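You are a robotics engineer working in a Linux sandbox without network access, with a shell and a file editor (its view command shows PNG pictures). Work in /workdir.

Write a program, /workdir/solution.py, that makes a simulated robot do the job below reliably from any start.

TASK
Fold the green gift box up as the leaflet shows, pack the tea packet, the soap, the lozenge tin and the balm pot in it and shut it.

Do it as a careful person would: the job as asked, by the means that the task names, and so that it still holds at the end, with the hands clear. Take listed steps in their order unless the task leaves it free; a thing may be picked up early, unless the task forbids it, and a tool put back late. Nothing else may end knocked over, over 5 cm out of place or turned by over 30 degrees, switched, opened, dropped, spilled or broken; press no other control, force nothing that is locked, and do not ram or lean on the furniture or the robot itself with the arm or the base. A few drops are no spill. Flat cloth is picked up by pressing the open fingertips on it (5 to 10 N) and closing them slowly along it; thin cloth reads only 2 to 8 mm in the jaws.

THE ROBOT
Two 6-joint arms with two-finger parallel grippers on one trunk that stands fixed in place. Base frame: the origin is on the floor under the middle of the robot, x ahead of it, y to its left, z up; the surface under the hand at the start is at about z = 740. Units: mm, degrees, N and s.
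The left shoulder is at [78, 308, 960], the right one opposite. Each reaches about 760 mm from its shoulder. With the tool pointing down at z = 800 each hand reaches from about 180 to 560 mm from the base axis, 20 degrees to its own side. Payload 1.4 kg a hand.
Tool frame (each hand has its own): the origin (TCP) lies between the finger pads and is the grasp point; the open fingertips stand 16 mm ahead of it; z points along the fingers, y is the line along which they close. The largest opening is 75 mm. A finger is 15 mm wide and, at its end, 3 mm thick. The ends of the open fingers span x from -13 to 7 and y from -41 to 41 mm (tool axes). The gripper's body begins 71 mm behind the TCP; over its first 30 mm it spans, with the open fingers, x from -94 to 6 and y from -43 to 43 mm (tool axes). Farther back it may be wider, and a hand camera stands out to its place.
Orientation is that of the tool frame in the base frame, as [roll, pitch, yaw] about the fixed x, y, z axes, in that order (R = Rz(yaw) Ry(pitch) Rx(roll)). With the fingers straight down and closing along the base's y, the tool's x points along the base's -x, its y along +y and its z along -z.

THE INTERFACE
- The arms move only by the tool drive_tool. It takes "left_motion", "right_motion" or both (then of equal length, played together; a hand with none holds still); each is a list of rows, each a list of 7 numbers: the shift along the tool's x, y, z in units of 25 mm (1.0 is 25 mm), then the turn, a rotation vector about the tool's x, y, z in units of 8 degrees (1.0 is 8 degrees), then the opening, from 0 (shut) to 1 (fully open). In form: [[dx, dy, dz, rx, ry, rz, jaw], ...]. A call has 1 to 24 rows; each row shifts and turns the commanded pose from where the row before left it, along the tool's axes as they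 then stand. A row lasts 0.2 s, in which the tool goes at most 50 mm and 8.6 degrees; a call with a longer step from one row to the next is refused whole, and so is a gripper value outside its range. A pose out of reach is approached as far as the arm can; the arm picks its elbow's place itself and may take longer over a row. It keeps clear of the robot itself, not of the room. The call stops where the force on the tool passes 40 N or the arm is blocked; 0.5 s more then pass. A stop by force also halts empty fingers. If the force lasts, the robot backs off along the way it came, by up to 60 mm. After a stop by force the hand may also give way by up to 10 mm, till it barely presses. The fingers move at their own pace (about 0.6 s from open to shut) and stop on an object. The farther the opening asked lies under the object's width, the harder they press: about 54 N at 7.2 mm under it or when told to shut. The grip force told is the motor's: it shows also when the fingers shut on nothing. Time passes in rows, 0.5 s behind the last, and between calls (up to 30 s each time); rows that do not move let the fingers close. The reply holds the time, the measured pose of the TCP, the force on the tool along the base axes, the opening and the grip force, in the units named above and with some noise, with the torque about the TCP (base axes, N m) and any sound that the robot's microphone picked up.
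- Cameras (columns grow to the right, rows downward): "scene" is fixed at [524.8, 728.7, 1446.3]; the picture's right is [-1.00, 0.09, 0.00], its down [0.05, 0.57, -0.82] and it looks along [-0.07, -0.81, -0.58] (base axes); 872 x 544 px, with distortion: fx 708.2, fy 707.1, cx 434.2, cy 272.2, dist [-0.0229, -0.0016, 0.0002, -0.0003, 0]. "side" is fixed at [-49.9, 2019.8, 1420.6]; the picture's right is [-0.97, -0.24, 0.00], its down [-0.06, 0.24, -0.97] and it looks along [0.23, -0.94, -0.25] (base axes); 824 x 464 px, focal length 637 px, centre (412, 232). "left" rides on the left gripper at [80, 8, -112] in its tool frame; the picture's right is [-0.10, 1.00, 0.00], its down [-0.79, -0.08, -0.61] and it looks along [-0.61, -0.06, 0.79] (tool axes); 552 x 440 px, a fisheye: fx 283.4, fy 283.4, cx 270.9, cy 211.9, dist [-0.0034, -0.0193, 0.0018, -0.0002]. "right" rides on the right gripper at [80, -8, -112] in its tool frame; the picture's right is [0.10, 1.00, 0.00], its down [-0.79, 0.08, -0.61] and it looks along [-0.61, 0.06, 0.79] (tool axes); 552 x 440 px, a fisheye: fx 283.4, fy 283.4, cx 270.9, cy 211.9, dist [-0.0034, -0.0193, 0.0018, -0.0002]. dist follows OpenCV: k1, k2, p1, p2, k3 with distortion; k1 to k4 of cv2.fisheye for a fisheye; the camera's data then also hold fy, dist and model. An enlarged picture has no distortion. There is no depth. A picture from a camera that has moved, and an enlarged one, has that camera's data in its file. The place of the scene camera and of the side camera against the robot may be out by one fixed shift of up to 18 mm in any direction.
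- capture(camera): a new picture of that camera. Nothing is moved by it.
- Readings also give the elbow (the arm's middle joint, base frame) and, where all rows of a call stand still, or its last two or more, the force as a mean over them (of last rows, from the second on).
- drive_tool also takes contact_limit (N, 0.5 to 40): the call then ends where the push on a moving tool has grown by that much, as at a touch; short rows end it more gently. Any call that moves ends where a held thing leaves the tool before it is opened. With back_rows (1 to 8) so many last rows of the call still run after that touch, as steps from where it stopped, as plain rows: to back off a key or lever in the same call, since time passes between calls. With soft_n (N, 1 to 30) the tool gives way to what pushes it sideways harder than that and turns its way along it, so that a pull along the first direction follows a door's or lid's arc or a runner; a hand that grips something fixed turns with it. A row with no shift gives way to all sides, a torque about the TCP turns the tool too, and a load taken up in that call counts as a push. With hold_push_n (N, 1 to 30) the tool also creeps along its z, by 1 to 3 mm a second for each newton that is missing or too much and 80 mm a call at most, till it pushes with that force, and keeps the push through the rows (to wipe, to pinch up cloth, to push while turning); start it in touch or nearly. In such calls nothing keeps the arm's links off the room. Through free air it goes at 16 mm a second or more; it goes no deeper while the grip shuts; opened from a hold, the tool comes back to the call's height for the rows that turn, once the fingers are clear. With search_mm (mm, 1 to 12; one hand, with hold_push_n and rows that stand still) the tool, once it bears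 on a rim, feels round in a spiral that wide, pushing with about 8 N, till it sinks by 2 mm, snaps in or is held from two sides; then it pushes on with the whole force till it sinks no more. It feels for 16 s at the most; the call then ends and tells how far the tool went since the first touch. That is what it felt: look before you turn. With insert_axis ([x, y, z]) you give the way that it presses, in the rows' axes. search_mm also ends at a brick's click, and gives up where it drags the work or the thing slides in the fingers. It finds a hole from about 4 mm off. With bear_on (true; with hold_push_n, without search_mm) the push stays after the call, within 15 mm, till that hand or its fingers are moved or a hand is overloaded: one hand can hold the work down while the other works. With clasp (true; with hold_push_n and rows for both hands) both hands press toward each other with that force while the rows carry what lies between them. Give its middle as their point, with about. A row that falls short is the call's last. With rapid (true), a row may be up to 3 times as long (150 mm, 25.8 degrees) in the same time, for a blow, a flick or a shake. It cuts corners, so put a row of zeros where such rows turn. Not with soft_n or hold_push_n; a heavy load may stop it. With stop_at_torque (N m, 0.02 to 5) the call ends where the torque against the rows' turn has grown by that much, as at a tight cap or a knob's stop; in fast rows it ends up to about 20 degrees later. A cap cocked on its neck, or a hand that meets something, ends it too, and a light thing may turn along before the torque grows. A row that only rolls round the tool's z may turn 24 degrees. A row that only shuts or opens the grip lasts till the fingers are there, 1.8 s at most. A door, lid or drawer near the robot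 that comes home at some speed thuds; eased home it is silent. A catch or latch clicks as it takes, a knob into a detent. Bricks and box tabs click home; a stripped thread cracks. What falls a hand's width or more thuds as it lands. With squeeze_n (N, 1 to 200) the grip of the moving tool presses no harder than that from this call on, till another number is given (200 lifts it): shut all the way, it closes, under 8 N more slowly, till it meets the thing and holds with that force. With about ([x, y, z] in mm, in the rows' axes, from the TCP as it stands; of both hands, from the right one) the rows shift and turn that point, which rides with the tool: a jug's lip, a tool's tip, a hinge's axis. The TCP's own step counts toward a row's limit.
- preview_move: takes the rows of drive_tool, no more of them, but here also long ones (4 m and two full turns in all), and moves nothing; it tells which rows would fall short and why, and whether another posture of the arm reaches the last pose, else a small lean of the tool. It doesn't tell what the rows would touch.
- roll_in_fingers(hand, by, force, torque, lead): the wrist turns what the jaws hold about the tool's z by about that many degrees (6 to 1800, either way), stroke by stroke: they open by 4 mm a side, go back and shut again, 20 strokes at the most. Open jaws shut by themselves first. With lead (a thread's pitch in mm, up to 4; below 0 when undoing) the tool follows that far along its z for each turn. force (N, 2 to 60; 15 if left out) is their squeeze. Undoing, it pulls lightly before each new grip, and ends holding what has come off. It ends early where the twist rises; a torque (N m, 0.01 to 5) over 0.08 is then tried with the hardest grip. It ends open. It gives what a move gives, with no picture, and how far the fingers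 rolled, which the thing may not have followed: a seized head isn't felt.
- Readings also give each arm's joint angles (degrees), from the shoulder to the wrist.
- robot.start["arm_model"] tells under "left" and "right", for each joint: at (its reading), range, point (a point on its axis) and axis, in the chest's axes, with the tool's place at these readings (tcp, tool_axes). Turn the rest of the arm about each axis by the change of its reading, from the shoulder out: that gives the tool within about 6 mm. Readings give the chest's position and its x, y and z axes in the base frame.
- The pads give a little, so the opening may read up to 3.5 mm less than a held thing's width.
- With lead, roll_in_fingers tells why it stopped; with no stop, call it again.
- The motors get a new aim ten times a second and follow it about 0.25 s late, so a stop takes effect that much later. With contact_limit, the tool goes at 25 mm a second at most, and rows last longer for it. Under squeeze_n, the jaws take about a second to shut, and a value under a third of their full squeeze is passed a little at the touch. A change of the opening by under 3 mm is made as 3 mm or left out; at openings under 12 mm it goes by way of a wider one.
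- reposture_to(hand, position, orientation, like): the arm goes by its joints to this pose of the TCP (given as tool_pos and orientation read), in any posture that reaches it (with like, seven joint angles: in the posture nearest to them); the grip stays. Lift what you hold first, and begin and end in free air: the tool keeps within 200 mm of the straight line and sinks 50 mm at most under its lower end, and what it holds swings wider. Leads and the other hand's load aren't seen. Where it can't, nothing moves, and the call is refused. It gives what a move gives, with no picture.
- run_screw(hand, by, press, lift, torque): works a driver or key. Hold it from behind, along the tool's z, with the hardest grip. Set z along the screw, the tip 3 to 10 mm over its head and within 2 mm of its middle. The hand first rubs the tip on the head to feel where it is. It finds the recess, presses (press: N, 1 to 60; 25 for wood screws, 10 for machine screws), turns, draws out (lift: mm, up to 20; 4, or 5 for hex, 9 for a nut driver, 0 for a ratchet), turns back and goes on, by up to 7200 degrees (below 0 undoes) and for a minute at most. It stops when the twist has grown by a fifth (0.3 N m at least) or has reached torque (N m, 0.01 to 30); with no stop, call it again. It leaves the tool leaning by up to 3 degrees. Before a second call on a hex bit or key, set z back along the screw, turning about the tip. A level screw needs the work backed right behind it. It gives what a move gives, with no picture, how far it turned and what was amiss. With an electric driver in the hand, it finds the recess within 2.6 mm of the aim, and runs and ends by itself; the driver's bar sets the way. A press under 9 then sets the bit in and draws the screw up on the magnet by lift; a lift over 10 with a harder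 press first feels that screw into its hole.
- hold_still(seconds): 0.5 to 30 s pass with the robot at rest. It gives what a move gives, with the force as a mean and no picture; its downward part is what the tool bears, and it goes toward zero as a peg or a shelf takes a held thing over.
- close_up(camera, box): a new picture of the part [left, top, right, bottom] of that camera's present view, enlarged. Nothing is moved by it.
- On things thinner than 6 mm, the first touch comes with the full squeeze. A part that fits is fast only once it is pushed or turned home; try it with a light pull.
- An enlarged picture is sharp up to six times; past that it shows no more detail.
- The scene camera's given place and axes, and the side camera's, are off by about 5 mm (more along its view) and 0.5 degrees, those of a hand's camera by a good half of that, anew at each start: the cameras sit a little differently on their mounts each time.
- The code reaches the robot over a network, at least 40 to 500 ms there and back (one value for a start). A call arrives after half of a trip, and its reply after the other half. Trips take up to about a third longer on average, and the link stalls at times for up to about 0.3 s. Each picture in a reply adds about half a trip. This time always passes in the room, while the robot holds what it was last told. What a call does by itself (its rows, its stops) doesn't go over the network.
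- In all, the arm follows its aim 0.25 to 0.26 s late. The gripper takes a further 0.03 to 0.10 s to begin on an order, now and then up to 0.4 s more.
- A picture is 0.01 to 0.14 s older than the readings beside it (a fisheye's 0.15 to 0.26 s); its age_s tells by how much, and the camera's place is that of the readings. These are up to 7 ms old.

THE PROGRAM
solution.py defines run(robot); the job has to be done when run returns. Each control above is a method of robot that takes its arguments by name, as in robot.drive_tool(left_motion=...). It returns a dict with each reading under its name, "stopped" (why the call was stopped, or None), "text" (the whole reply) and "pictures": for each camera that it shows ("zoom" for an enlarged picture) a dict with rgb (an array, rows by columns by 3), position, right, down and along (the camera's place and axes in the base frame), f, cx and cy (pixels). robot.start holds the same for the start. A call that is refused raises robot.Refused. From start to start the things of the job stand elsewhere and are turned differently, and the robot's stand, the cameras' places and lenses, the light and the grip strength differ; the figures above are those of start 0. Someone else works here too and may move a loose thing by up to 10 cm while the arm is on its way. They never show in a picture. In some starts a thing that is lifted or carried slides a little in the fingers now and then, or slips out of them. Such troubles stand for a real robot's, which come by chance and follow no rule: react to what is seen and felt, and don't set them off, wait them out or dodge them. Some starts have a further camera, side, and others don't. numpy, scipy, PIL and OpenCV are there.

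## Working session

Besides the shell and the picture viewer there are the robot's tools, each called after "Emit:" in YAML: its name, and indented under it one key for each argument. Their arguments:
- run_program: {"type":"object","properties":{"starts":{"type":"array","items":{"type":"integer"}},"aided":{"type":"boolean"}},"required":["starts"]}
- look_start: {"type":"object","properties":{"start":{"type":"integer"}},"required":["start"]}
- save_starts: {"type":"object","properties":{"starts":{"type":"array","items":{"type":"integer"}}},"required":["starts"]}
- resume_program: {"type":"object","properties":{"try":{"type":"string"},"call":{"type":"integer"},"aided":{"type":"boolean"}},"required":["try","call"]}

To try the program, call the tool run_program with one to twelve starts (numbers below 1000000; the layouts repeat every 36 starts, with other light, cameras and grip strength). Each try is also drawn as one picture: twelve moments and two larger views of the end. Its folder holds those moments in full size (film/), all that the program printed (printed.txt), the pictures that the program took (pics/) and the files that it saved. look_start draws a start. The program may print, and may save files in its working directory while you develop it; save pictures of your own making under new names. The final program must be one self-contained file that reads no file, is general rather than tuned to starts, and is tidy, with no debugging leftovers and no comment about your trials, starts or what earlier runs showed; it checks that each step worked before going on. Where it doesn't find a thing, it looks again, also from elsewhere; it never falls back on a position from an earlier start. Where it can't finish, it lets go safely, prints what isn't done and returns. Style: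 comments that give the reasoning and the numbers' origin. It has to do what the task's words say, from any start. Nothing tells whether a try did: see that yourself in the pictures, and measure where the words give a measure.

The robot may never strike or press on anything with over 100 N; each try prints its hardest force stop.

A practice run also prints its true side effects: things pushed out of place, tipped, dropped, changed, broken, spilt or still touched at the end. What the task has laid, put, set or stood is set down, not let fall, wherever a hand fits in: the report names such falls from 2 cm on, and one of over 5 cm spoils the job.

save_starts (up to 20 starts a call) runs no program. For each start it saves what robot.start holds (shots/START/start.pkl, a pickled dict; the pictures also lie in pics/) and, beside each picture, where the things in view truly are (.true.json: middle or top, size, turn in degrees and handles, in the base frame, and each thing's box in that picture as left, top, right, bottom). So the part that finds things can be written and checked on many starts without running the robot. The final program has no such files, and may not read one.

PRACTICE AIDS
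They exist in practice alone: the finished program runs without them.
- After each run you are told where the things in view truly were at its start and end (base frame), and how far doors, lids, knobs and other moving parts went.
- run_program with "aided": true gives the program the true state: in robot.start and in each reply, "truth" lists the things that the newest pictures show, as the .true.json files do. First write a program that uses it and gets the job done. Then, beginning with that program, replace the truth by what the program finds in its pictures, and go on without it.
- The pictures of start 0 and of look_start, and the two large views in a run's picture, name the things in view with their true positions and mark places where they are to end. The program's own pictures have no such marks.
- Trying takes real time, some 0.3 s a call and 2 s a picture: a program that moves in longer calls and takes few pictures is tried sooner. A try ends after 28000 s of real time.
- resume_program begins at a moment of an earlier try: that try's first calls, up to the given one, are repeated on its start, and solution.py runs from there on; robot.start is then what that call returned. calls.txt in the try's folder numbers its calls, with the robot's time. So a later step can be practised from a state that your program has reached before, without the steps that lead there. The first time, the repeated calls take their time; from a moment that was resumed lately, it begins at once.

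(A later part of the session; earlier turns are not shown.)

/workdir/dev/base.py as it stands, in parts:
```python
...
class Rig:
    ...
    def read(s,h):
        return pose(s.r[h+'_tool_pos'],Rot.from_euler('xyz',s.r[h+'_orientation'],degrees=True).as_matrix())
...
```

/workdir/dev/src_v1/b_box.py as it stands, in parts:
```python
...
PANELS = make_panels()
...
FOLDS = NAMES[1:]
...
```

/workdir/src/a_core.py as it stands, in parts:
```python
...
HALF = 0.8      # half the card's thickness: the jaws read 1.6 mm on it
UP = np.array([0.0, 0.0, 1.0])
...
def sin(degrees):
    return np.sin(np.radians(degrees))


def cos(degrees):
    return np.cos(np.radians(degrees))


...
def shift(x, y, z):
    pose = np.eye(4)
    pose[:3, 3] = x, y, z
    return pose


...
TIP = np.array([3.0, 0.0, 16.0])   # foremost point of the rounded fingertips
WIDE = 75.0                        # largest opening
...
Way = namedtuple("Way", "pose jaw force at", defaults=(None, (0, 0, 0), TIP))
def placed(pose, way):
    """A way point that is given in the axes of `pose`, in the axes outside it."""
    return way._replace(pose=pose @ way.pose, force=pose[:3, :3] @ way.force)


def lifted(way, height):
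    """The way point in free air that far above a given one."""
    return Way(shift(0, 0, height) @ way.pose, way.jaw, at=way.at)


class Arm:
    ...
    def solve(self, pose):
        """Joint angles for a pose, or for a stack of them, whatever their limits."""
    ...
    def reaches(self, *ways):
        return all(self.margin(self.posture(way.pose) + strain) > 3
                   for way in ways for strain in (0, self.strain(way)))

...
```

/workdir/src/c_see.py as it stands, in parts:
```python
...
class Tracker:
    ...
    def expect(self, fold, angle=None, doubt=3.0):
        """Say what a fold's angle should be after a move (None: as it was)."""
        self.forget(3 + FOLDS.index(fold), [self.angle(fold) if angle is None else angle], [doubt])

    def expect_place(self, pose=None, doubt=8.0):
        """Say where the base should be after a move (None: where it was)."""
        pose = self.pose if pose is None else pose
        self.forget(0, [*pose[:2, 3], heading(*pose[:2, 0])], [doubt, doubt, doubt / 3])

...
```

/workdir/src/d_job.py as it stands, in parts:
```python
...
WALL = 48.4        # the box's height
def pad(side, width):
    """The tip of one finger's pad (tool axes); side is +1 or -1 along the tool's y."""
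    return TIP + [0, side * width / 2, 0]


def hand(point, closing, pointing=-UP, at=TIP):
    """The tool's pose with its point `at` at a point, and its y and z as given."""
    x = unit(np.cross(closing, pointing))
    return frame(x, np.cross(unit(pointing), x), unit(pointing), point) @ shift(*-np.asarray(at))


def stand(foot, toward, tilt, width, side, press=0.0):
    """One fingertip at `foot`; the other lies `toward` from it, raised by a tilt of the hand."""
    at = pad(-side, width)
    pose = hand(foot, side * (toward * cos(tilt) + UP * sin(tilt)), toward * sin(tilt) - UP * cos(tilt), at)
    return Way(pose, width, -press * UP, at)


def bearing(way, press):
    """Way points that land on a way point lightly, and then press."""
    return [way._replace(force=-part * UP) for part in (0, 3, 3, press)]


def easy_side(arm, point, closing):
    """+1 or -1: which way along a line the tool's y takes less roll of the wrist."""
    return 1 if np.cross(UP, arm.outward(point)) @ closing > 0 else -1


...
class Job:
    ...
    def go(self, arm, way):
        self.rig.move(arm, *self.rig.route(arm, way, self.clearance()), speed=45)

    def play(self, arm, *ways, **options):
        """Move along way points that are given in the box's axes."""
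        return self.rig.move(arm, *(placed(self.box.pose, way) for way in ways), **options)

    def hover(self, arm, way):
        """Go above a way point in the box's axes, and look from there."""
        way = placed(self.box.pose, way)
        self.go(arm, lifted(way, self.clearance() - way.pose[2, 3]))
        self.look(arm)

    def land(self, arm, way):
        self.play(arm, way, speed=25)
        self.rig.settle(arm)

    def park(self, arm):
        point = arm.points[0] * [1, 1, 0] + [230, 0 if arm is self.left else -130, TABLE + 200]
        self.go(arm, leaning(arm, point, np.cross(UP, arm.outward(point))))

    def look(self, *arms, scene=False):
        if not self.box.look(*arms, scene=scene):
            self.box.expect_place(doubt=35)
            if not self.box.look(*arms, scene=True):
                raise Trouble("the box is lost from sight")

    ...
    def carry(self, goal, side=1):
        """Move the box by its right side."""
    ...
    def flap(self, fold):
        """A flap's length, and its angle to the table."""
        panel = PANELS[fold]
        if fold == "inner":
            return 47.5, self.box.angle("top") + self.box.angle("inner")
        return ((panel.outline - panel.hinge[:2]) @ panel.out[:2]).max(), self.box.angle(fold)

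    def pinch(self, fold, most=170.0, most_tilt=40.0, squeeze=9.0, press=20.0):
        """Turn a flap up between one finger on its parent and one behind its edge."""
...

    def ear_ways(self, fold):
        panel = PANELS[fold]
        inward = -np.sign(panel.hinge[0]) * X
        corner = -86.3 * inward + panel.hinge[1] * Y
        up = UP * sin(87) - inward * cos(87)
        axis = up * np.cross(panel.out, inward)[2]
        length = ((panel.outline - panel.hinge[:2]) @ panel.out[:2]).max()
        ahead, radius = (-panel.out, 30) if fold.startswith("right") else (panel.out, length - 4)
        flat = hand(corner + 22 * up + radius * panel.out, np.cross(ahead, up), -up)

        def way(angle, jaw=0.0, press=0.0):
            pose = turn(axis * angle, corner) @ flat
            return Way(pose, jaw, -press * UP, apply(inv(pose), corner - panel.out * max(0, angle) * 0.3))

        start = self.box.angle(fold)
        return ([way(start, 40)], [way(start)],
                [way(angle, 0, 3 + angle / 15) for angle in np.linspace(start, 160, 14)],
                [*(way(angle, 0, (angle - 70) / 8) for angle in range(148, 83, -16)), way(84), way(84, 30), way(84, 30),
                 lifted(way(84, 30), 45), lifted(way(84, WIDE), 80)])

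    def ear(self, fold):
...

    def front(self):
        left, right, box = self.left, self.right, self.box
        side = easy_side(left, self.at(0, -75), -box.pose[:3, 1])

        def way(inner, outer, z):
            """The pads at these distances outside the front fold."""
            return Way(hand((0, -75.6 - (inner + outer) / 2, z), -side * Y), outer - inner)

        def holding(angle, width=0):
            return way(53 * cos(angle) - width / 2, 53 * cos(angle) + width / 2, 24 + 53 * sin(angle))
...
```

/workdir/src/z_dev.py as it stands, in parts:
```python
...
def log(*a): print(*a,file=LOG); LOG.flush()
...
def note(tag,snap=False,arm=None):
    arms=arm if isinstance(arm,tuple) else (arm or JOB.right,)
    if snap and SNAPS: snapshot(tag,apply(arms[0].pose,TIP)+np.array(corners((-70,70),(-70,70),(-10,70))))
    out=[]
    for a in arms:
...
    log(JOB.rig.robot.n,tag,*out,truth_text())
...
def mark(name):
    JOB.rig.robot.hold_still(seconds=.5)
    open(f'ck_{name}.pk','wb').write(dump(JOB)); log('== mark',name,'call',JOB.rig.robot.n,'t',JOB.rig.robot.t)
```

```bash
cd /workdir/src; cat z_dev.py y_draw.py mk lg mos.py off.py e3.py e4.py; ls ../runs | tail -8; ls ../pics ../dev
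```

```text
import pickle,base64,zlib,traceback,time
np.set_printoptions(precision=1,suppress=True,linewidth=200)
LOG=open('log.txt','w')
def log(*a): print(*a,file=LOG); LOG.flush()
class Proxy:
    def __init__(s,robot,n=0): s.robot=robot; s.start=robot.start; s.truth=robot.start.get('truth'); s.n=n; s.t=0; s.stops=''
    def __getattr__(s,name):
        if name=='Refused': return s.robot.Refused
        def call(**kw):
            s.n+=1; r=getattr(s.robot,name)(**kw); s.truth=r.get('truth',s.truth); s.t=r.get('t',s.t)
            if name=='drive_tool':
                odd=[l[:150] for l in r['text'].split('\n') if not l.startswith(('t:','left_','right_','chest','left joints','right joints','stops so far'))]
                if odd: log('  NOTE',s.n,odd)
            return r
        return call
def fmt(a): return ' '.join(f'{SHORT[f]}:{v:.0f}' for f,v in a.items() if abs(v)>1.5)
LAST={}
def changed(a):
    d={f:v for f,v in a.items() if abs(v-LAST.get(f,0))>1.4}; LAST.update(d); return ' '.join(f'{SHORT[f]}:{v:.0f}' for f,v in d.items())
def truth_text():
    t=JOB.rig.robot.truth
    if not t: return ''
    b=true_box(t); tl=[x['tilt'] for x in t if x['name']=='green gift box']
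    return '| '+(' '.join(f'{v:.0f}' for v in b)+(f' tilt{tl[0]}' if tl[0]>1 else '') if b is not None else '')+' '+changed(true_angles(t))
def snapshot(name,pts=None):
    p=JOB.box.close_up(JOB.box.outline() if pts is None else pts); cv2.imwrite(f's{JOB.rig.robot.n:04d}_{name.split()[0]}.jpg',np.uint8(p.rgb[:,:,::-1]))
def note(tag,snap=False,arm=None):
    arms=arm if isinstance(arm,tuple) else (arm or JOB.right,)
    if snap and SNAPS: snapshot(tag,apply(arms[0].pose,TIP)+np.array(corners((-70,70),(-70,70),(-10,70))))
    out=[]
    for a in arms:
        tip=abs(a.way.at[2]-16)<.1; at=pad(np.sign(round(a.way.at[1],1)),a.width) if tip else TIP; B=inv(JOB.box.pose); i=lambda v:','.join(f'{x:.0f}' for x in v)
        out.append(f'{a.name[0]}[{i(apply(B@a.pose,at))}] lag[{i(apply(B@a.way.pose,a.way.at if tip else TIP)-apply(B@a.pose,at))}] F[{i(B[:3,:3]@a.force)}] w{a.width:.0f}/{a.grip:.0f}')
    log(JOB.rig.robot.n,tag,*out,truth_text())
SNAPS=True
def dump(job):
    r=job.rig.robot; job.rig.robot=None; s=dict(n=r.n,start={k:v for k,v in r.start.items() if k!='pictures'},
        cams={k:{**{a:b for a,b in v.items() if a!='rgb'},'shape':v['rgb'].shape} for k,v in r.start['pictures'].items()},
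        arms=[a.__dict__|{'way':tuple(a.way)} for a in job.rig.arms],box={k:v for k,v in job.box.__dict__.items() if k!='rig'},
        job={k:v for k,v in job.__dict__.items() if k not in('rig','left','right','box')}); job.rig.robot=r
    return pickle.dumps(s)
_learn=Tracker.learn
def learn(self,pictures):
    st=dump(JOB); s0=self.state.copy(); ok=_learn(self,pictures); r=JOB.rig.robot
    pickle.dump((st,[({k:v for k,v in p.data.items() if k!='rgb'},cv2.imencode('.jpg',np.uint8(p.rgb),[cv2.IMWRITE_JPEG_QUALITY,98,cv2.IMWRITE_JPEG_SAMPLING_FACTOR,cv2.IMWRITE_JPEG_SAMPLING_FACTOR_444])[1],p.arm and p.arm.name) for p in pictures],r.truth),open(f'k{r.n:04d}.pk','wb'))
    err=''
    if r.truth:
        b=true_box(r.truth); ta=true_angles(r.truth); d={f:self.angle(f)-v for f,v in ta.items() if abs(self.angle(f)-v)>3}
        if d: err+=' ERR '+fmt(d)
        if b is not None and (np.hypot(*(self.state[:2]-b[:2]))>14 or abs(wrap(self.state[2]-b[2]))>2): err+=f' PLACE {b}'
    if len(pictures)>1: log(r.n,'seen',truth_text())
    log(r.n,' look',''.join(p.arm.name[0] if p.arm else 's' for p in pictures),'' if ok else 'FAILED','%d/%d'%self.agreement,' '.join(f'{v:.0f}' for v in self.state[:3]%[1e9,-1e9,360]),fmt({f:self.angle(f) for f in FOLDS}),err)
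    return ok
Tracker.learn=learn
def run(robot):
    global JOB
    if CHECK:
        s=pickle.loads(zlib.decompress(base64.b64decode(CHECK))); JOB=restore(s,Proxy(robot,s['n']))
    else: JOB=Job(Proxy(robot))
    t0=time.time()
    try: script(JOB)
    except Exception: log(traceback.format_exc())
    log('end',JOB.rig.robot.t,'real',round(time.time()-t0))
def mark(name):
    JOB.rig.robot.hold_still(seconds=.5)
    open(f'ck_{name}.pk','wb').write(dump(JOB)); log('== mark',name,'call',JOB.rig.robot.n,'t',JOB.rig.robot.t)
def overlay(tr, pic, scale=1.5):
    im=cv2.resize(np.uint8(pic.rgb[:,:,::-1]),None,fx=scale,fy=scale,interpolation=cv2.INTER_CUBIC).copy()
    cs,_=cv2.findContours(pic.clear,cv2.RETR_LIST,cv2.CHAIN_APPROX_SIMPLE)
    cv2.drawContours(im,[np.int32(c*scale) for c in cs],-1,(255,128,0),1)
    p,al,_=tr.edges(pic); at,n=pic.edge_pixels(p,al)
    if not hasattr(pic,'distances'): pic.map_edges()
    d,seen=pic.edge_distance(at,n)
    if seen.any():
        off,i,o=pic.steepest_fall(pic.green,at[seen],n[seen],2); ok=(i>5)&(o<.5*i)&(np.abs(off)<1.2)
        for u,k in zip(at[seen],ok): cv2.circle(im,tuple(int(v) for v in (u+.5)*scale),2,(0,255,255) if k else (0,0,255),-1)
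    return im
TRUE={'front':'front wall','top':'wall top','inner':'inner wall','back':'back wall','tuck':'lid flap','right wing':'right lid wing','left wing':'left lid wing'}
SHORT={f:(''.join(w[0] for w in f.split()) if ' ' in f else f[:3]) for f in FOLDS}
def true_box(truth):
    th={t['name']:t for t in truth}; b=th.get('green gift box')
    if b is None: return None
    A=[(0,0)];B=[b['centre'][:2]]
    for n,p in [('front wall',(0,-75.6)),('right side',(86.3,0)),('left side',(-86.3,0)),('back wall',(0,75.6))]:
        if 'green gift box '+n in th: A.append(p); B.append(th['green gift box '+n]['pivot'][:2])
    A=np.array(A,float);B=np.array(B,float); a=A-A.mean(0); bb=B-B.mean(0)
    y0=np.radians(b['yaw']); w=15000
    yaw=np.degrees(np.arctan2((a[:,0]*bb[:,1]-a[:,1]*bb[:,0]).sum()+w*np.sin(y0),(a*bb).sum()+w*np.cos(y0)))
    return np.r_[B.mean(0)-turn(UP*yaw)[:2,:2]@A.mean(0),yaw%360]
def true_angles(truth):
    th={t['name']:t for t in truth}
    return {f:th['green gift box '+TRUE.get(f,f)]['now'] for f in FOLDS if 'green gift box '+TRUE.get(f,f) in th}
def restore(s,robot):
    robot.start={**s['start'],'pictures':{k:{**v,'rgb':np.zeros(v['shape'],'u1')} for k,v in s['cams'].items()}}
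    job=Job(robot)
    for a,d in zip(job.rig.arms,s['arms']): a.__dict__.update(d); a.way=Way(*a.way)
    job.box.__dict__.update(s['box']); job.__dict__.update(s['job'])
    return job
#!/usr/bin/env python3
# mk script.py [run# mark] -> solution.py (dev build)
import sys,glob,base64,zlib,pickle,py_compile
s=''.join(open(f).read() for f in sorted(glob.glob('/workdir/src/[a-z]_*.py')))+open('/workdir/src/'+sys.argv[1]).read()
ck=None
if len(sys.argv)>2:
    m=sys.argv[3]; f=glob.glob(f'/workdir/runs/{sys.argv[2]}*/'+(f'k{int(m):04d}.pk' if m.isdigit() else f'ck_{m}.pk'))[0]; b=open(f,'rb').read(); b=pickle.loads(b)[0] if m.isdigit() else b; ck=base64.b64encode(zlib.compress(b)).decode(); print('resume',f.split('/')[-2],pickle.loads(b)['n'])
open('/workdir/solution.py','w').write(s+f'\nCHECK={ck!r}\n'); py_compile.compile('/workdir/solution.py',doraise=True)
#!/bin/bash
cd /workdir; n=$(ls runs | sort -V | tail -1 | cut -d_ -f1); for d in $(ls -d runs/${1:-$n}* | sort -V); do echo "== $d"; grep -v -E "${X:-NOTHING}" $d/log.txt | awk -v all=$A 'all || !/ look / || /ERR|FAILED|PLACE/' | grep -v -E "^ +[~^]+$" | cut -c1-200; tail -3 $d/printed.txt; done
import sys,glob,cv2,numpy as np,os,re
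# usage: mos.py [run] pattern... -> /tmp/a.png
a=sys.argv[1:]
runs=sorted(glob.glob('/workdir/runs/*'),key=lambda d:int(os.path.basename(d).split('_')[0]))
d=runs[-1]
if a and re.fullmatch(r'-?\d+',a[0]):
    k=int(a.pop(0)); d=runs[k] if k<0 else [r for r in runs if int(os.path.basename(r).split('_')[0])==k][0]
cols=int(os.environ.get('C',3)); W=int(os.environ.get('W',1740))//cols; G=float(os.environ.get('G',.75))
fs=[f for p in a for f in sorted(glob.glob(f'{d}/{p}.jpg'))]
ims=[]
for f in fs:
    im=cv2.imread(f); H=int(W*.625); s=min(W/im.shape[1],H/im.shape[0])
    im=cv2.resize(im,None,fx=s,fy=s,interpolation=cv2.INTER_AREA); o=np.zeros((H,W,3),'uint8'); o[:im.shape[0],:im.shape[1]]=(255*(im[:H,:W]/255.)**G)
    cv2.putText(o,os.path.basename(f)[:-4],(4,16),0,.55,(0,255,255),1); ims.append(o)
while len(ims)%cols: ims.append(np.zeros_like(ims[0]))
cv2.imwrite('/tmp/a.png',np.vstack([np.hstack(ims[i:i+cols]) for i in range(0,len(ims),cols)]))
import glob,pickle,os,sys,time,json
for _f in sorted(glob.glob('/workdir/src/[a-y]_*.py')): exec(compile(open(_f).read(),_f,'exec'))
np.set_printoptions(precision=1,suppress=True,linewidth=200)
def load(f):
    k=pickle.load(open(f+'.pkl','rb')); k['cam']['rgb']=cv2.imread(f+'.png')[:,:,::-1].copy(); return k
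class Fake:
    def __init__(s,start): s.start=start
def shot(i):
    st=pickle.load(open(f'/workdir/shots/{i}/start.pkl','rb')); th={}
    for f in glob.glob(f'/workdir/shots/{i}/pics/*.true.json'):
        for t in json.load(open(f))['things']: th.setdefault(t['name'],t)
    return st,list(th.values())
def mosaic(ims,cols=3,W=1700):
    w=W//cols; ims=[cv2.resize(i,(w,int(w*i.shape[0]/i.shape[1])),interpolation=cv2.INTER_AREA) for i in ims]; H=max(i.shape[0] for i in ims)
    ims=[np.pad(i,((0,H-i.shape[0]),(0,0),(0,0))) for i in ims]
    while len(ims)%cols: ims.append(ims[0]*0)
    cv2.imwrite('/tmp/a.png',np.vstack([np.hstack(ims[i:i+cols]) for i in range(0,len(ims),cols)]))
def script(j):
    j.survey(); mark('survey')
    x,y,yaw=j.box.state[:3]
    j.slide(lying(445,y-10,yaw))
    for fold in('right side','left side'):
        log('--',fold)
        for k in range(5):
            if j.box.angle(fold)>74: break
            j.pinch(fold,most=150)
        if fold=='right side': j.carry(lying(440,-230,175))
    mark('sides')
    for fold in ('right front ear','left front ear'): j.ear(fold)
    j.carry(lying(440,-230,200))
    for fold in ('right back ear','left back ear'): j.ear(fold)
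    mark('ears')
    for k in range(5):
        if j.flap('top')[1]>60: break
        j.pinch('top')
    mark('top')
def script(j):
    for k in range(5):
        if j.flap('inner')[1]>58: break
        j.pinch('inner',most_tilt=36)
    j.carry(lying(395,-160,190))
    mark('top')
    j.front()
    mark('front')
018_start6
019_start0
019_start6
020_start6
021_start6
022_start6
023_start6
024_start6
../dev:
a2.py
a3.py
a4.py
base.py
cam.py
e1.py
e2.py
e3.py
e4.py
e5.py
e6.py
fing.py
geo.py
lg
lib.py
mk
model.py
mos.py
r1.py
src_v1
top.py
x.py

../pics:
```

View /workdir/start0/pics/000_scene.png

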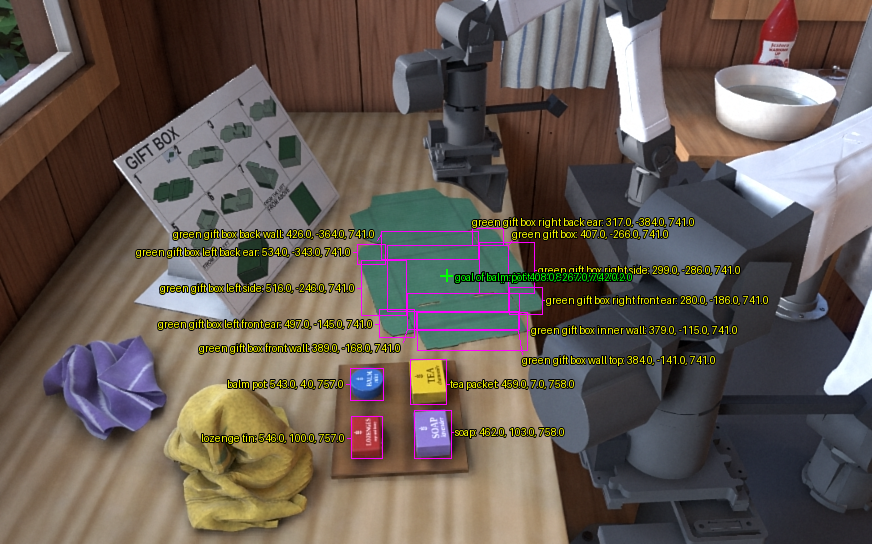

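```bash
cd /workdir/src
python3 - <<'E'
s=open('d_job.py').read()
i=s.index("\n    def front(self):")
s=s[:i]+'''    def front_way(self, side, tilt, y, z, width, force=(0, 0), finger=1):
        """The left hand with its inner fingertip (or, finger=0, its middle) y inside the front fold."""
        at = pad(side * finger, width)
        pose = hand((0, y - 75.6, z), side * Y, -X * sin(tilt) - UP * cos(tilt), at)
        return Way(pose, width, (0, *force), at)

    def front(self):
        left, right, box = self.left, self.right, self.box
        side = easy_side(left, self.at(0, -75), box.pose[:3, 1])
        tilt = next(t for t in range(0, 45, 5) if left.reaches(
            *(placed(box.pose, self.front_way(side, t, 40, z, 50, (2, -4))) for z in (10, 60))))
        log('side', side, 'tilt', tilt)

        def way(*values, **options):
            return self.front_way(side, tilt, *values, **options)

        def holding(angle, width=0):
            force = 0 if width else 2.5 * angle / 90
            return way(-53 * cos(angle), 24 + 53 * sin(angle), width, force * np.array([sin(angle), cos(angle)]), finger=0)

        pin = stand(np.array([22, 45, HALF]), -Y, 30, 14, easy_side(right, self.at(0, 45), -box.pose[:3, 1]))
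        self.park(right)
        self.hover(left, holding(0, WIDE))
        self.go(right, placed(box.pose, lifted(pin, 8)))
        self.play(right, *bearing(pin, 16))
        note('pinned')
        self.land(left, holding(0, 60))
        self.play(left, holding(0), squeeze_n=25)
        note('gripped', True, left)
        self.play(left, *(holding(a) for a in range(10, 51, 10)))
        note('half', True, left)
        self.play(left, *(holding(a) for a in range(60, 91, 10)))
        note('raised', True, left)
        self.play(left, holding(75), holding(60), holding(50, 1), holding(50, 50), holding(50, 50), way(-15, 110, 50), way(-80, 110, 20), way(-80, 77, 20))
        note('behind', True, left)
        for k, part in enumerate((
                [(-45, 77, 20), (-22, 77, 20, (0.7, 0))], [(15, 69, 35, (1.7, -1))], [(29, 53, 50, (1.5, -2.5))],
                [(25, 32, 45, (-0.5, -4))], [(16, 22, 28, (-1.5, -6))], [(10, 20, 8, (0, -6)), (4, 20, 0, (0, -6))])):
            self.play(left, *(way(*p) for p in part), speed=10, squeeze_n=50)
            note(f'roll{k}', True, left)
        self.play(left, way(18, 20, 30), way(18, 20, 30), way(28, 70, 50), way(0, 110, WIDE))
        note('off', True, left)
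        self.play(right, pin, lifted(pin, 60))
        self.park(right)
        box.expect_place()
        for fold in FOLDS:
            if fold in ("front", "top", "inner") or "side" in fold or "front ear" in fold:
                box.expect(fold, 89, 3)
        self.look(left, scene=True)
        self.park(left)
'''
open('d_job.py','w').write(s)
E
cat > e4.py <<'E'
def script(j):
    for k in range(5):
        if j.flap('inner')[1]>58: break
        j.pinch('inner',most_tilt=36)
    mark('top')
    j.front()
    mark('front')
E
./mk e4.py 024 top
```

```text
resume 024_start6 257
```

Emit:
resume_program:
  try: "024_start6"
  call: 257
  aided: true

```text
start 6: the program ran to its end; ended at 508 s after 60 calls; force stops 0; side effects: none; picture: runs/025_start6/film.png
truly, at the start (base frame, mm): green gift box middle [497.0, -212.0, 741.0], turned 171.0 degrees; tea packet middle [379.0, 76.0, 758.0], turned -97.0 degrees; green gift box inside top [497.0, -214.0, 742.0], turned 171.0 degrees; soap middle [395.0, 170.0, 758.0], turned -97.0 degrees; lozenge tin middle [478.0, 156.0, 757.0], turned -97.0 degrees; balm pot middle [462.0, 62.0, 757.0], turned -99.0 degrees; green gift box right side middle [388.0, -195.0, 741.0], turned to 0.0 degrees (shut 90.0, open 0.0); green gift box right back ear middle [372.0, -293.0, 741.0], turned to 0.0 degrees (shut 90.0, open 0.0); goods board middle [429.0, 116.0, 744.0], turned -99.0 degrees; green gift box right front ear middle [404.0, -94.0, 741.0], turned to -0.0 degrees (shut 90.0, open 0.0); green gift box back wall middle [481.0, -311.0, 741.0], turned to -0.0 degrees (shut 90.0, open 0.0); green gift box right lid wing middle [365.0, -392.0, 741.0], turned to 0.0 degrees (shut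 90.0, open 0.0); green gift box front wall middle [513.0, -113.0, 741.0], turned to -0.0 degrees (shut 90.0, open 0.0); green gift box wall top middle [517.0, -87.0, 741.0], turned to -0.0 degrees (shut 90.0, open 0.0); green gift box inner wall middle [521.0, -60.0, 741.0], turned to -0.0 degrees (shut 90.0, open 0.0); green gift box lid middle [466.0, -405.0, 741.0], turned to 0.0 degrees (shut 90.0, open 0.0)
truly, at the end (base frame, mm): green gift box middle [403.0, -170.0, 741.0], turned -170.0 degrees; tea packet middle [379.0, 76.0, 758.0], turned -97.0 degrees; green gift box inside top [403.0, -171.0, 743.0], turned -170.0 degrees; soap middle [395.0, 170.0, 758.0], turned -97.0 degrees; lozenge tin middle [478.0, 156.0, 757.0], turned -97.0 degrees; balm pot middle [462.0, 62.0, 757.0], turned -99.0 degrees; green gift box right lid wing middle [338.0, -383.0, 741.0], turned to 0.2 degrees (shut 90.0, open 0.0); green gift box right back ear middle [351.0, -257.0, 771.0], turned to 81.3 degrees (shut 90.0, open 0.0); green gift box lid middle [437.0, -363.0, 741.0], turned to 0.0 degrees (shut 90.0, open 0.0); green gift box lid flap middle [453.0, -452.0, 741.0], turned to 0.1 degrees (shut 90.0, open 0.0); green gift box back wall middle [420.0, -269.0, 741.0], turned to -0.0 degrees (shut 90.0, open 0.0); green gift box right side middle [313.0, -186.0, 765.0], turned to 77.0 degrees (shut 90.0, open 0.0); goods board middle [429.0, 116.0, 744.0], turned -99.0 degrees; green gift box left back ear middle [483.0, -236.0, 771.0], turned to 76.2 degrees (shut 90.0, open 0.0); green gift box left lid wing middle [537.0, -348.0, 741.0], turned to 0.2 degrees (shut 90.0, open 0.0); green gift box right front ear middle [328.0, -106.0, 771.0], turned to 83.9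 degrees (shut 90.0, open 0.0)
truly, parts that move: green gift box right side turns from 90 (shut) to 0 (open) degrees: 0 at the start, 0 to 89.8 on the way, 77 at the end; green gift box right back ear turns from 90 (shut) to 0 (open) degrees: 0 at the start, 0 to 81.9 on the way, 81.3 at the end; green gift box right front ear turns from 90 (shut) to 0 (open) degrees: -0 at the start, -0 to 86.3 on the way, 83.9 at the end; green gift box back wall turns from 90 (shut) to 0 (open) degrees: -0 at the start, -0 to 2.5 on the way, -0 at the end; green gift box right lid wing turns from 90 (shut) to 0 (open) degrees: 0 at the start, 0 to 0.2 on the way, 0.2 at the end; green gift box front wall turns from 90 (shut) to 0 (open) degrees: -0 at the start, -0.1 to 77.8 on the way, 21.2 at the end; green gift box wall top turns from 90 (shut) to 0 (open) degrees: -0 at the start, -0 to 15.7 on the way, 5.7 at the end; green gift box inner wall turns from 90 (shut) to 0 (open) degrees: -0 at the start, -0 to 144.8 on the way, 59 at the end
```

```bash
cd /workdir/src; ./lg; C=4 python3 mos.py 's*'
```

```text
== runs/025_start6
265 tilted 36 w57 r[20,-105,-1] lag[2,3,2] F[3,-3,20] w52/5 | 399 -158 190 top:11 inn:62 rs:78 rfe:83 rbe:82 ls:76 lfe:72 lbe:78
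266 peak 80 r[20,-105,-1] lag[2,3,2] F[3,-3,20] w52/5 | 399 -158 190 
269 seen | 401 -168 190 top:5 inn:29
275 tilted 28 w53 r[22,-94,-1] lag[-0,-2,2] F[4,-0,20] w42/0 | 401 -168 190 top:16 inn:86
277 peak 140 r[22,-95,-2] lag[0,-2,2] F[-1,-2,20] w17/15 | 401 -168 190 top:9 inn:145 lfe:80
280 seen | 403 -172 190 top:6 inn:77
280  look rs  475/503 401 -174 190 top:11 inn:73 rs:79 rfe:83 rbe:80 ls:77 lfe:81 lbe:77  ERR top:6 inn:-4
== mark top call 281 t 455.2
side -1 tilt 15
284  look l  121/125 402 -174 189 top:11 inn:73 rs:79 rfe:83 rbe:80 ls:77 lfe:81 lbe:77  ERR top:5 inn:-4
286 pinned r[21,51,-1] lag[1,-6,1] F[7,-2,20] w13/0 | 403 -170 190 
291 gripped l[-0,-131,21] lag[0,2,3] F[1,-0,-0] w2/28 | 403 -170 190 inn:83
293 half l[1,-118,60] lag[-1,8,5] F[1,-5,-1] w2/28 | 403 -170 190 tilt2 fro:33 inn:52 bac:2
295 raised l[3,-84,76] lag[-3,9,1] F[6,-11,-1] w2/28 | 403 -171 190 fro:78 top:2 inn:12 bac:1 rfe:86 lfe:86
297 behind l[-1,-157,72] lag[1,1,5] F[4,-6,-1] w22/0 | 403 -171 190 fro:37 inn:39 rfe:84 lfe:80 lbe:76
299 roll0 l[-2,-97,80] lag[2,-1,-3] F[3,-5,1] w19/0 | 403 -171 190 fro:45 top:6 inn:67
301 roll1 l[-3,-55,70] lag[3,-6,-1] F[3,-6,-0] w35/0 | 403 -171 190 fro:48 inn:75
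303 roll2 l[-3,-43,52] lag[3,-3,1] F[6,-14,1] w51/0 | 403 -171 190 fro:37 top:9 inn:101
305 roll3 l[1,-72,18] lag[-1,22,14] F[-0,-1,3] w45/1 | 403 -171 190 fro:-0 inn:114 lfe:78
307 roll4 l[3,-93,7] lag[-3,34,15] F[-2,3,5] w28/1 | 403 -171 190 inn:122
309 roll5 l[4,-124,13] lag[-4,53,7] F[-6,6,5] w2/54 | 403 -171 190 top:4 inn:99
311 off l[-4,-75,112] lag[4,-0,-2] F[-4,7,1] w75/0 | 403 -171 190 fro:21 top:6 inn:59
315 seen | 403 -170 190 
315  look ls  372/418 402 -172 190 fro:19 top:91 inn:91 rs:78 rfe:84 rbe:80 ls:79 lfe:78 lbe:77  ERR top:85 inn:32
== mark front call 317 t 507.7
end 507.7 real 172
```

View /tmp/a.png

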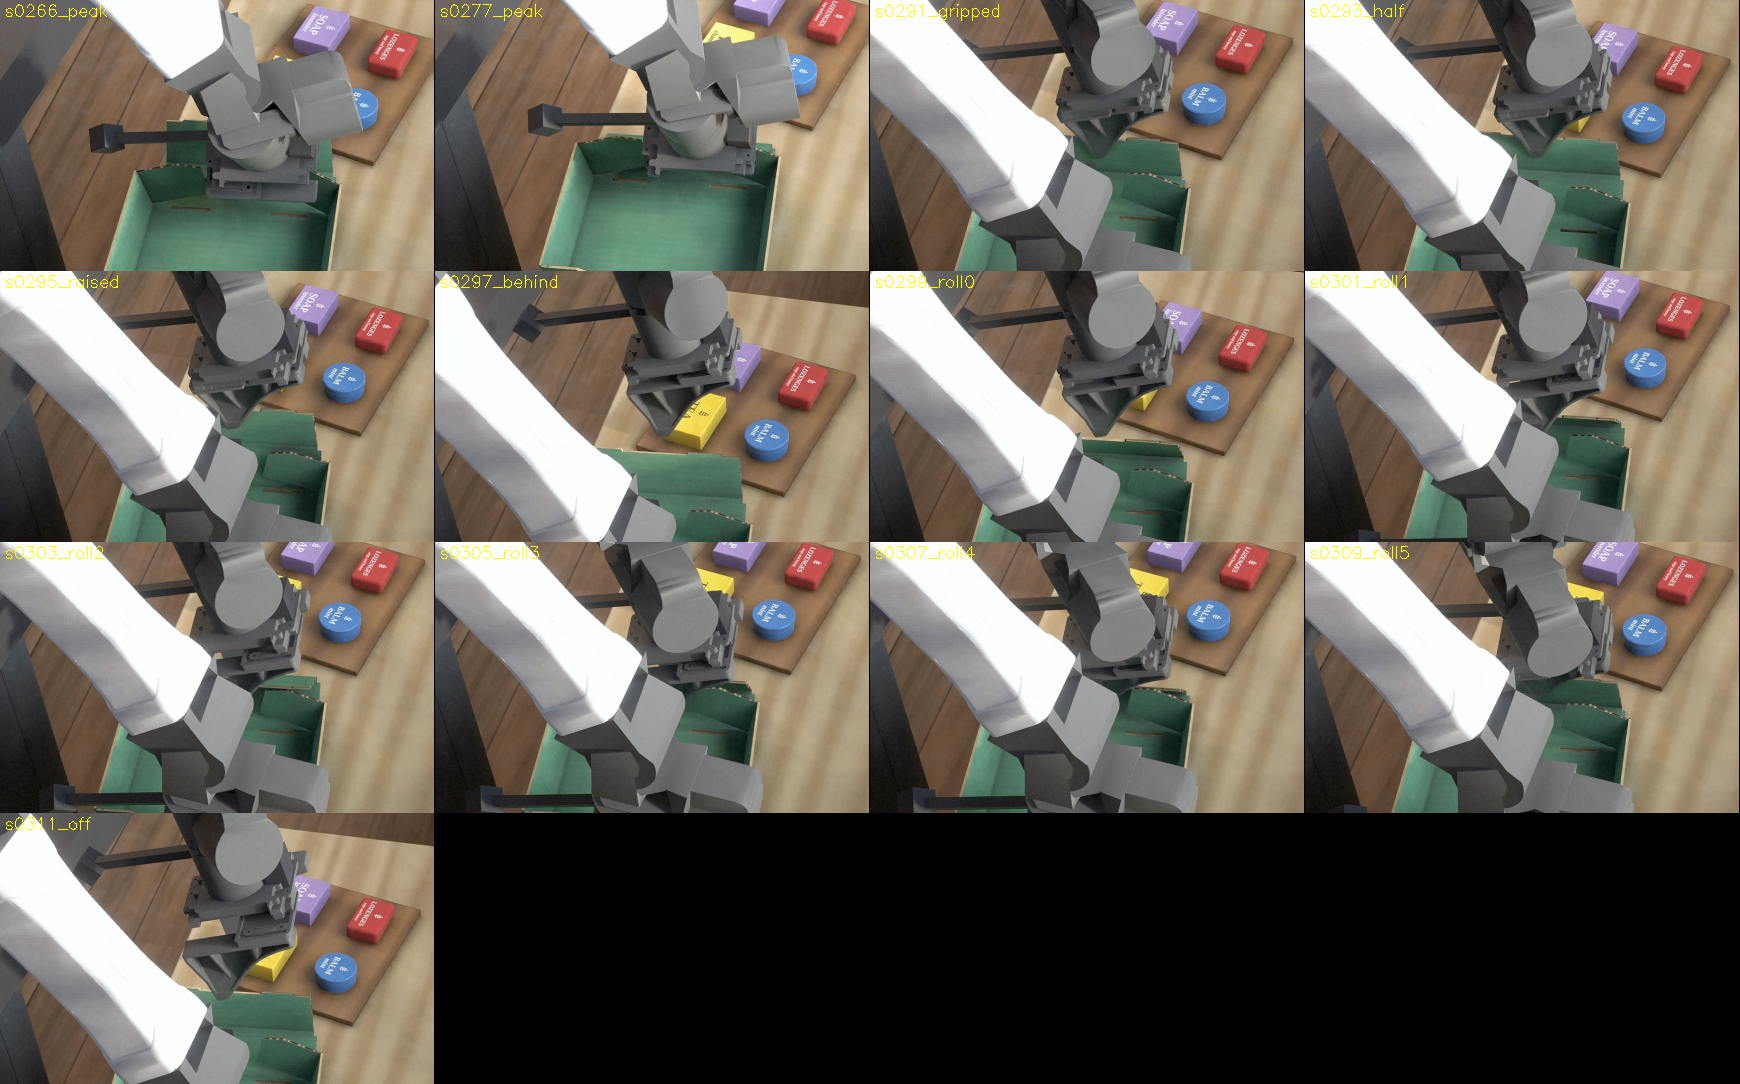

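```bash
cd /workdir/src
python3 - <<'E'
s=open('d_job.py').read()
i=s.index("    def front_way(self")
s=s[:i]+'''    def front_ways(self, side, tilt, start):
        def way(point, width, force=(0, 0, 0)):
            at = pad(side, width)
            return Way(hand(point, side * Y, -X * sin(tilt) - UP * cos(tilt), at), width, force, at)

        def along(angle):
            return UP * sin(angle) - Y * cos(angle)

        def pushing(front, rest, overlap, share, width):
            fold = PANELS["front"].hinge
            corner = fold + WALL * along(front)
            edge = corner + 6 * along(front + max(8, rest - 75)) + 47 * along(front + rest)
            lying = max(front + rest, 100)   # the finger's back leans by 10 degrees
            point = edge - overlap * along(lying) + 2 * along(lying - 90) - 1.5 * Y
            touch = point if front + rest > 100 else edge
            force = np.linalg.solve([X, np.cross(touch - fold, X), np.cross(touch - corner, X)], [0, 90, 90 * share])
            return way(point, width, force)

        bent = min(1.6 * start + 2, 80)
        overlap = min(18, 47 * sin(start) - 11)
        touch = pushing(0, start, overlap, 0.6, 6)
        return ([Way(shift(0, -14, 0) @ touch.pose, 6, at=touch.at)],
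                [pushing(0, bent, overlap, 0.6, 6)],
                [pushing(a, bent, overlap + (18 - overlap) * a / 40, 0.6, 6) for a in (10, 20, 30, 40)],
                [pushing(a, bent, 18, 0.6, a / 2) for a in (50, 60, 70, 80)],
                [pushing(90, 90, 18, 1, 52)],
                [pushing(90, r, 18, 1, 50) for r in (105, 120, 135)],
                [pushing(90, 160, 18, 1, 26)],
                [way((0, -66, 19), 8, -4 * UP), way((0, -72, 19), 0, -4 * UP)],
                [way((0, -58, 20), 30), way((0, -58, 20), 30), way((0, -48, 70), 50), way((0, -75, 110), WIDE)])

    def front(self):
        left, right, box = self.left, self.right, self.box
        side = easy_side(left, self.at(0, -75), box.pose[:3, 1])
        for tilt in range(0, 45, 5):
            (first,), *parts = self.front_ways(side, tilt, self.flap("inner")[1])
            if left.reaches(*(placed(box.pose, part[-1]) for part in parts)):
                break
        log('side', side, 'tilt', tilt)
        pin = stand(np.array([22, 35, HALF]), -Y, 30, 14, easy_side(right, self.at(0, 45), -box.pose[:3, 1]))
        self.park(right)
        self.hover(left, first._replace(jaw=WIDE))
        self.go(right, placed(box.pose, lifted(pin, 8)))
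        self.play(right, *bearing(pin, 16))
        self.land(left, first)
        for k, part in enumerate(parts):
            self.play(left, *part, speed=12, squeeze_n=50)
            note(f'roll{k}', True, left)
        self.play(right, pin, lifted(pin, 60))
        self.park(right)
        box.expect_place()
        for fold in FOLDS:
            if fold in ("front", "top", "inner") or "side" in fold or "front ear" in fold:
                box.expect(fold, 89, 3)
        self.look(left, scene=True)
        self.park(left)
'''
open('d_job.py','w').write(s)
E
cat > e4.py <<'E'
def script(j):
    j.look(j.right,scene=True)
    j.front()
    mark('front')
E
./mk e4.py 025 269
```

```text
resume 025_start6 269
```

Emit:
resume_program:
  try: "025_start6"
  call: 269
  aided: true

```text
start 6: the program ran to its end; ended at 479 s after 31 calls; force stops 0; side effects: none; picture: runs/026_start6/film.png
truly, at the start (base frame, mm): green gift box middle [497.0, -212.0, 741.0], turned 171.0 degrees; tea packet middle [379.0, 76.0, 758.0], turned -97.0 degrees; green gift box inside top [497.0, -214.0, 742.0], turned 171.0 degrees; soap middle [395.0, 170.0, 758.0], turned -97.0 degrees; lozenge tin middle [478.0, 156.0, 757.0], turned -97.0 degrees; balm pot middle [462.0, 62.0, 757.0], turned -99.0 degrees; green gift box right side middle [388.0, -195.0, 741.0], turned to 0.0 degrees (shut 90.0, open 0.0); green gift box right back ear middle [372.0, -293.0, 741.0], turned to 0.0 degrees (shut 90.0, open 0.0); goods board middle [429.0, 116.0, 744.0], turned -99.0 degrees; green gift box right front ear middle [404.0, -94.0, 741.0], turned to -0.0 degrees (shut 90.0, open 0.0); green gift box back wall middle [481.0, -311.0, 741.0], turned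 to -0.0 degrees (shut 90.0, open 0.0); green gift box right lid wing middle [365.0, -392.0, 741.0], turned to 0.0 degrees (shut 90.0, open 0.0); green gift box front wall middle [513.0, -113.0, 741.0], turned to -0.0 degrees (shut 90.0, open 0.0); green gift box wall top middle [517.0, -87.0, 741.0], turned to -0.0 degrees (shut 90.0, open 0.0); green gift box inner wall middle [521.0, -60.0, 741.0], turned to -0.0 degrees (shut 90.0, open 0.0); green gift box lid middle [466.0, -405.0, 741.0], turned to 0.0 degrees (shut 90.0, open 0.0)
truly, at the end (base frame, mm): green gift box middle [406.0, -166.0, 741.0], turned -170.0 degrees; tea packet middle [379.0, 76.0, 758.0], turned -97.0 degrees; green gift box inside top [406.0, -167.0, 743.0], turned -170.0 degrees; soap middle [395.0, 170.0, 758.0], turned -97.0 degrees; lozenge tin middle [478.0, 156.0, 757.0], turned -97.0 degrees; balm pot middle [462.0, 62.0, 757.0], turned -99.0 degrees; green gift box right lid wing middle [340.0, -379.0, 741.0], turned to 0.2 degrees (shut 90.0, open 0.0); green gift box right back ear middle [355.0, -253.0, 770.0], turned to 81.3 degrees (shut 90.0, open 0.0); green gift box lid middle [439.0, -359.0, 741.0], turned to -0.1 degrees (shut 90.0, open 0.0); green gift box lid flap middle [455.0, -448.0, 741.0], turned to 0.1 degrees (shut 90.0, open 0.0); green gift box back wall middle [423.0, -265.0, 741.0], turned to 0.1 degrees (shut 90.0, open 0.0); green gift box right side middle [316.0, -182.0, 765.0], turned to 78.2 degrees (shut 90.0, open 0.0); goods board middle [429.0, 116.0, 744.0], turned -99.0 degrees; green gift box left back ear middle [484.0, -231.0, 771.0], turned to 79.9 degrees (shut 90.0, open 0.0); green gift box left lid wing middle [539.0, -344.0,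 741.0], turned to 0.2 degrees (shut 90.0, open 0.0); green gift box right front ear middle [331.0, -102.0, 771.0], turned to 83.9 degrees (shut 90.0, open 0.0)
truly, parts that move: green gift box right side turns from 90 (shut) to 0 (open) degrees: 0 at the start, 0 to 86.3 on the way, 78.2 at the end; green gift box right back ear turns from 90 (shut) to 0 (open) degrees: 0 at the start, 0 to 81.5 on the way, 81.3 at the end; green gift box right front ear turns from 90 (shut) to 0 (open) degrees: -0 at the start, -0 to 116.4 on the way, 83.9 at the end; green gift box back wall turns from 90 (shut) to 0 (open) degrees: -0 at the start, -0 to 0.1 on the way, 0.1 at the end; green gift box right lid wing turns from 90 (shut) to 0 (open) degrees: 0 at the start, 0 to 0.2 on the way, 0.2 at the end; green gift box front wall turns from 90 (shut) to 0 (open) degrees: -0 at the start, -0.1 to 91.9 on the way, 50 at the end; green gift box wall top turns from 90 (shut) to 0 (open) degrees: -0 at the start, -0 to 16.7 on the way, 5.7 at the end; green gift box inner wall turns from 90 (shut) to 0 (open) degrees: -0 at the start, -0 to 96.1 on the way, 49.9 at the end
```

```bash
cd /workdir/src; ./lg; C=4 W=1400 python3 mos.py 's*'
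```

```text
== runs/026_start6
271 seen | 401 -168 190 top:5 inn:29 rs:78 rfe:82 rbe:81 ls:76 lfe:72 lbe:78
side -1 tilt 10
280 roll0 l[-3,-168,29] lag[3,8,-3] F[-3,1,1] w5/0 | 405 -165 190 top:7 inn:38 ls:80 lbe:81
282 roll1 l[-3,-123,64] lag[3,8,0] F[4,-7,-1] w5/0 | 405 -165 190 fro:23 top:16 inn:61
284 roll2 l[-3,-70,73] lag[3,5,1] F[7,-13,2] w40/0 | 405 -165 190 fro:61 inn:70 lfe:83
286 roll3 l[-4,-49,60] lag[4,2,-4] F[5,-8,3] w52/0 | 405 -165 190 fro:79 inn:79 rfe:98 lfe:87
288 roll4 l[-6,-38,51] lag[6,-12,-19] F[-1,3,8] w49/0 | 405 -165 190 fro:92 inn:81 rs:85 rfe:116 ls:83 lfe:103
290 roll5 l[-6,-48,50] lag[6,-11,-27] F[-2,4,13] w29/18 | 405 -165 190 top:6 inn:96 rs:86 rfe:112 lfe:99
292 roll6 l[-6,-70,56] lag[6,-2,-37] F[-3,5,15] w0/42 | 406 -166 190 top:13 inn:76 rs:82 rfe:96 lfe:97
294 roll7 l[-3,-77,110] lag[3,2,0] F[-5,6,0] w75/0 | 406 -166 190 fro:50 top:6 inn:50 rs:78 rfe:84 lfe:82
298 seen | 406 -166 190 ls:77
298  look ls  379/436 404 -168 190 fro:49 top:92 inn:92 rs:79 rfe:83 rbe:80 ls:79 lfe:80 lbe:77  ERR top:86 inn:42 lbe:-3
== mark front call 300 t 478.8
end 478.8 real 84
```

View /tmp/a.png

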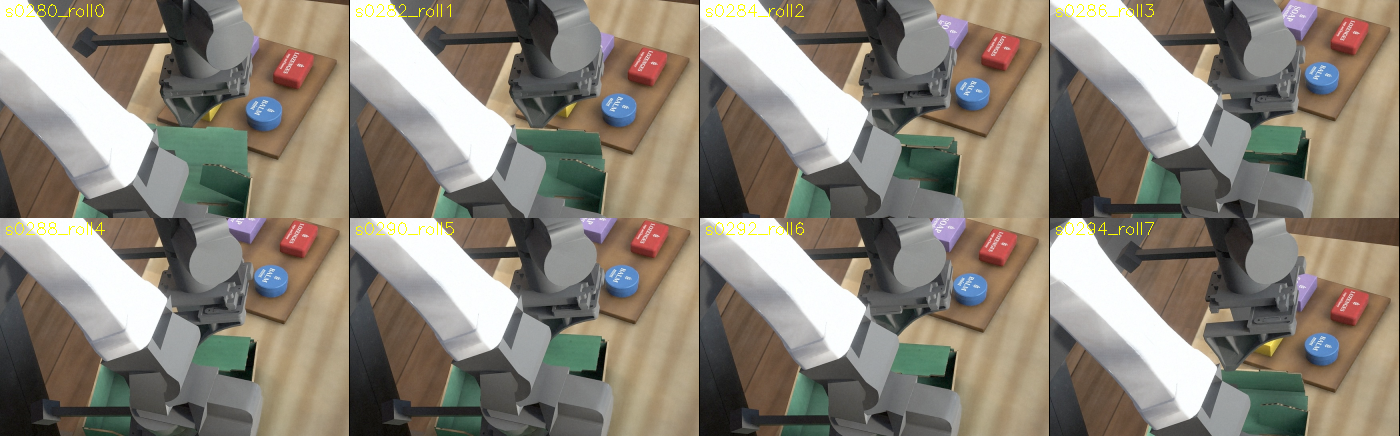

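```bash
cd /workdir/src
python3 - <<'E'
s=open('d_job.py').read()
i=s.index("    def ear_ways(self")
s=s[:i]+'''    def crease(self, fold):
        """Press a standing flap flat on its parent, so that it springs back to upright."""
        arm, box, panel = self.right, self.box, PANELS[fold]
        side = easy_side(arm, self.at(*panel.hinge), box.pose[:3, :3] @ panel.out)
        length, start = self.flap(fold)
        inside = length + 7

        def way(tilt, width, press=0.0, foot=inside):
            return stand(panel.hinge + HALF * UP - foot * panel.out, panel.out, tilt, width, side, press)

        wide = way(6, WIDE, foot=min(inside, WIDE - length * cos(start) - 15))
        self.hover(arm, wide)
        self.land(arm, lifted(wide, 6))
        self.play(arm, lifted(way(8, WIDE), 4), *bearing(way(8, WIDE), 18), speed=10)
        self.play(arm, way(24, 62, 18), *(way(24, w, 18) for w in range(56, 19, -6)), squeeze_n=25)
        note('over')
        flat = way(8, 20, 18)
        self.play(arm, flat, flat._replace(at=TIP))
        note('flat', snap=True)
        self.play(arm, way(24, 20, 10), *(way(24, w, 8) for w in range(30, 76, 9)), way(24, WIDE),
                  lifted(way(12, WIDE, foot=35), 20), lifted(way(0, WIDE, foot=35), length + 50))
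        box.expect_place()
        box.expect(fold, 86, 6)
        for child in FOLDS:
            if PANELS[child].parent == fold:
                box.expect(child, doubt=10)
        self.look(arm, scene=True)

'''+s[i:]
s=s.replace("[0, 90, 90 * share]","[0, 120 + front, 70 * share]")
s=s.replace("""                [way((0, -58, 20), 30), way""","""                [way((0, -72, 19), 0, -25 * UP)], [way((0, -72, 19), 0)],
                [way((0, -58, 20), 30), way""")
open('d_job.py','w').write(s)
E
cat > e4.py <<'E'
def script(j):
    for fold in('right side','left side'): j.crease(fold)
    mark('sides')
    j.carry(lying(425,-230,175))
    for fold in ('right front ear','left front ear'): j.ear(fold)
    j.carry(lying(425,-230,190))
    for fold in ('right back ear','left back ear'): j.ear(fold)
    j.carry(lying(405,-175,190))
    mark('ears')
    for k in range(8):
        if j.flap('inner')[1]>27: break
        j.pinch('inner',most=85,most_tilt=36)
    mark('top')
    j.front()
    mark('front')
E
./mk e4.py 022 sides
```

```text
resume 022_start6 148
```

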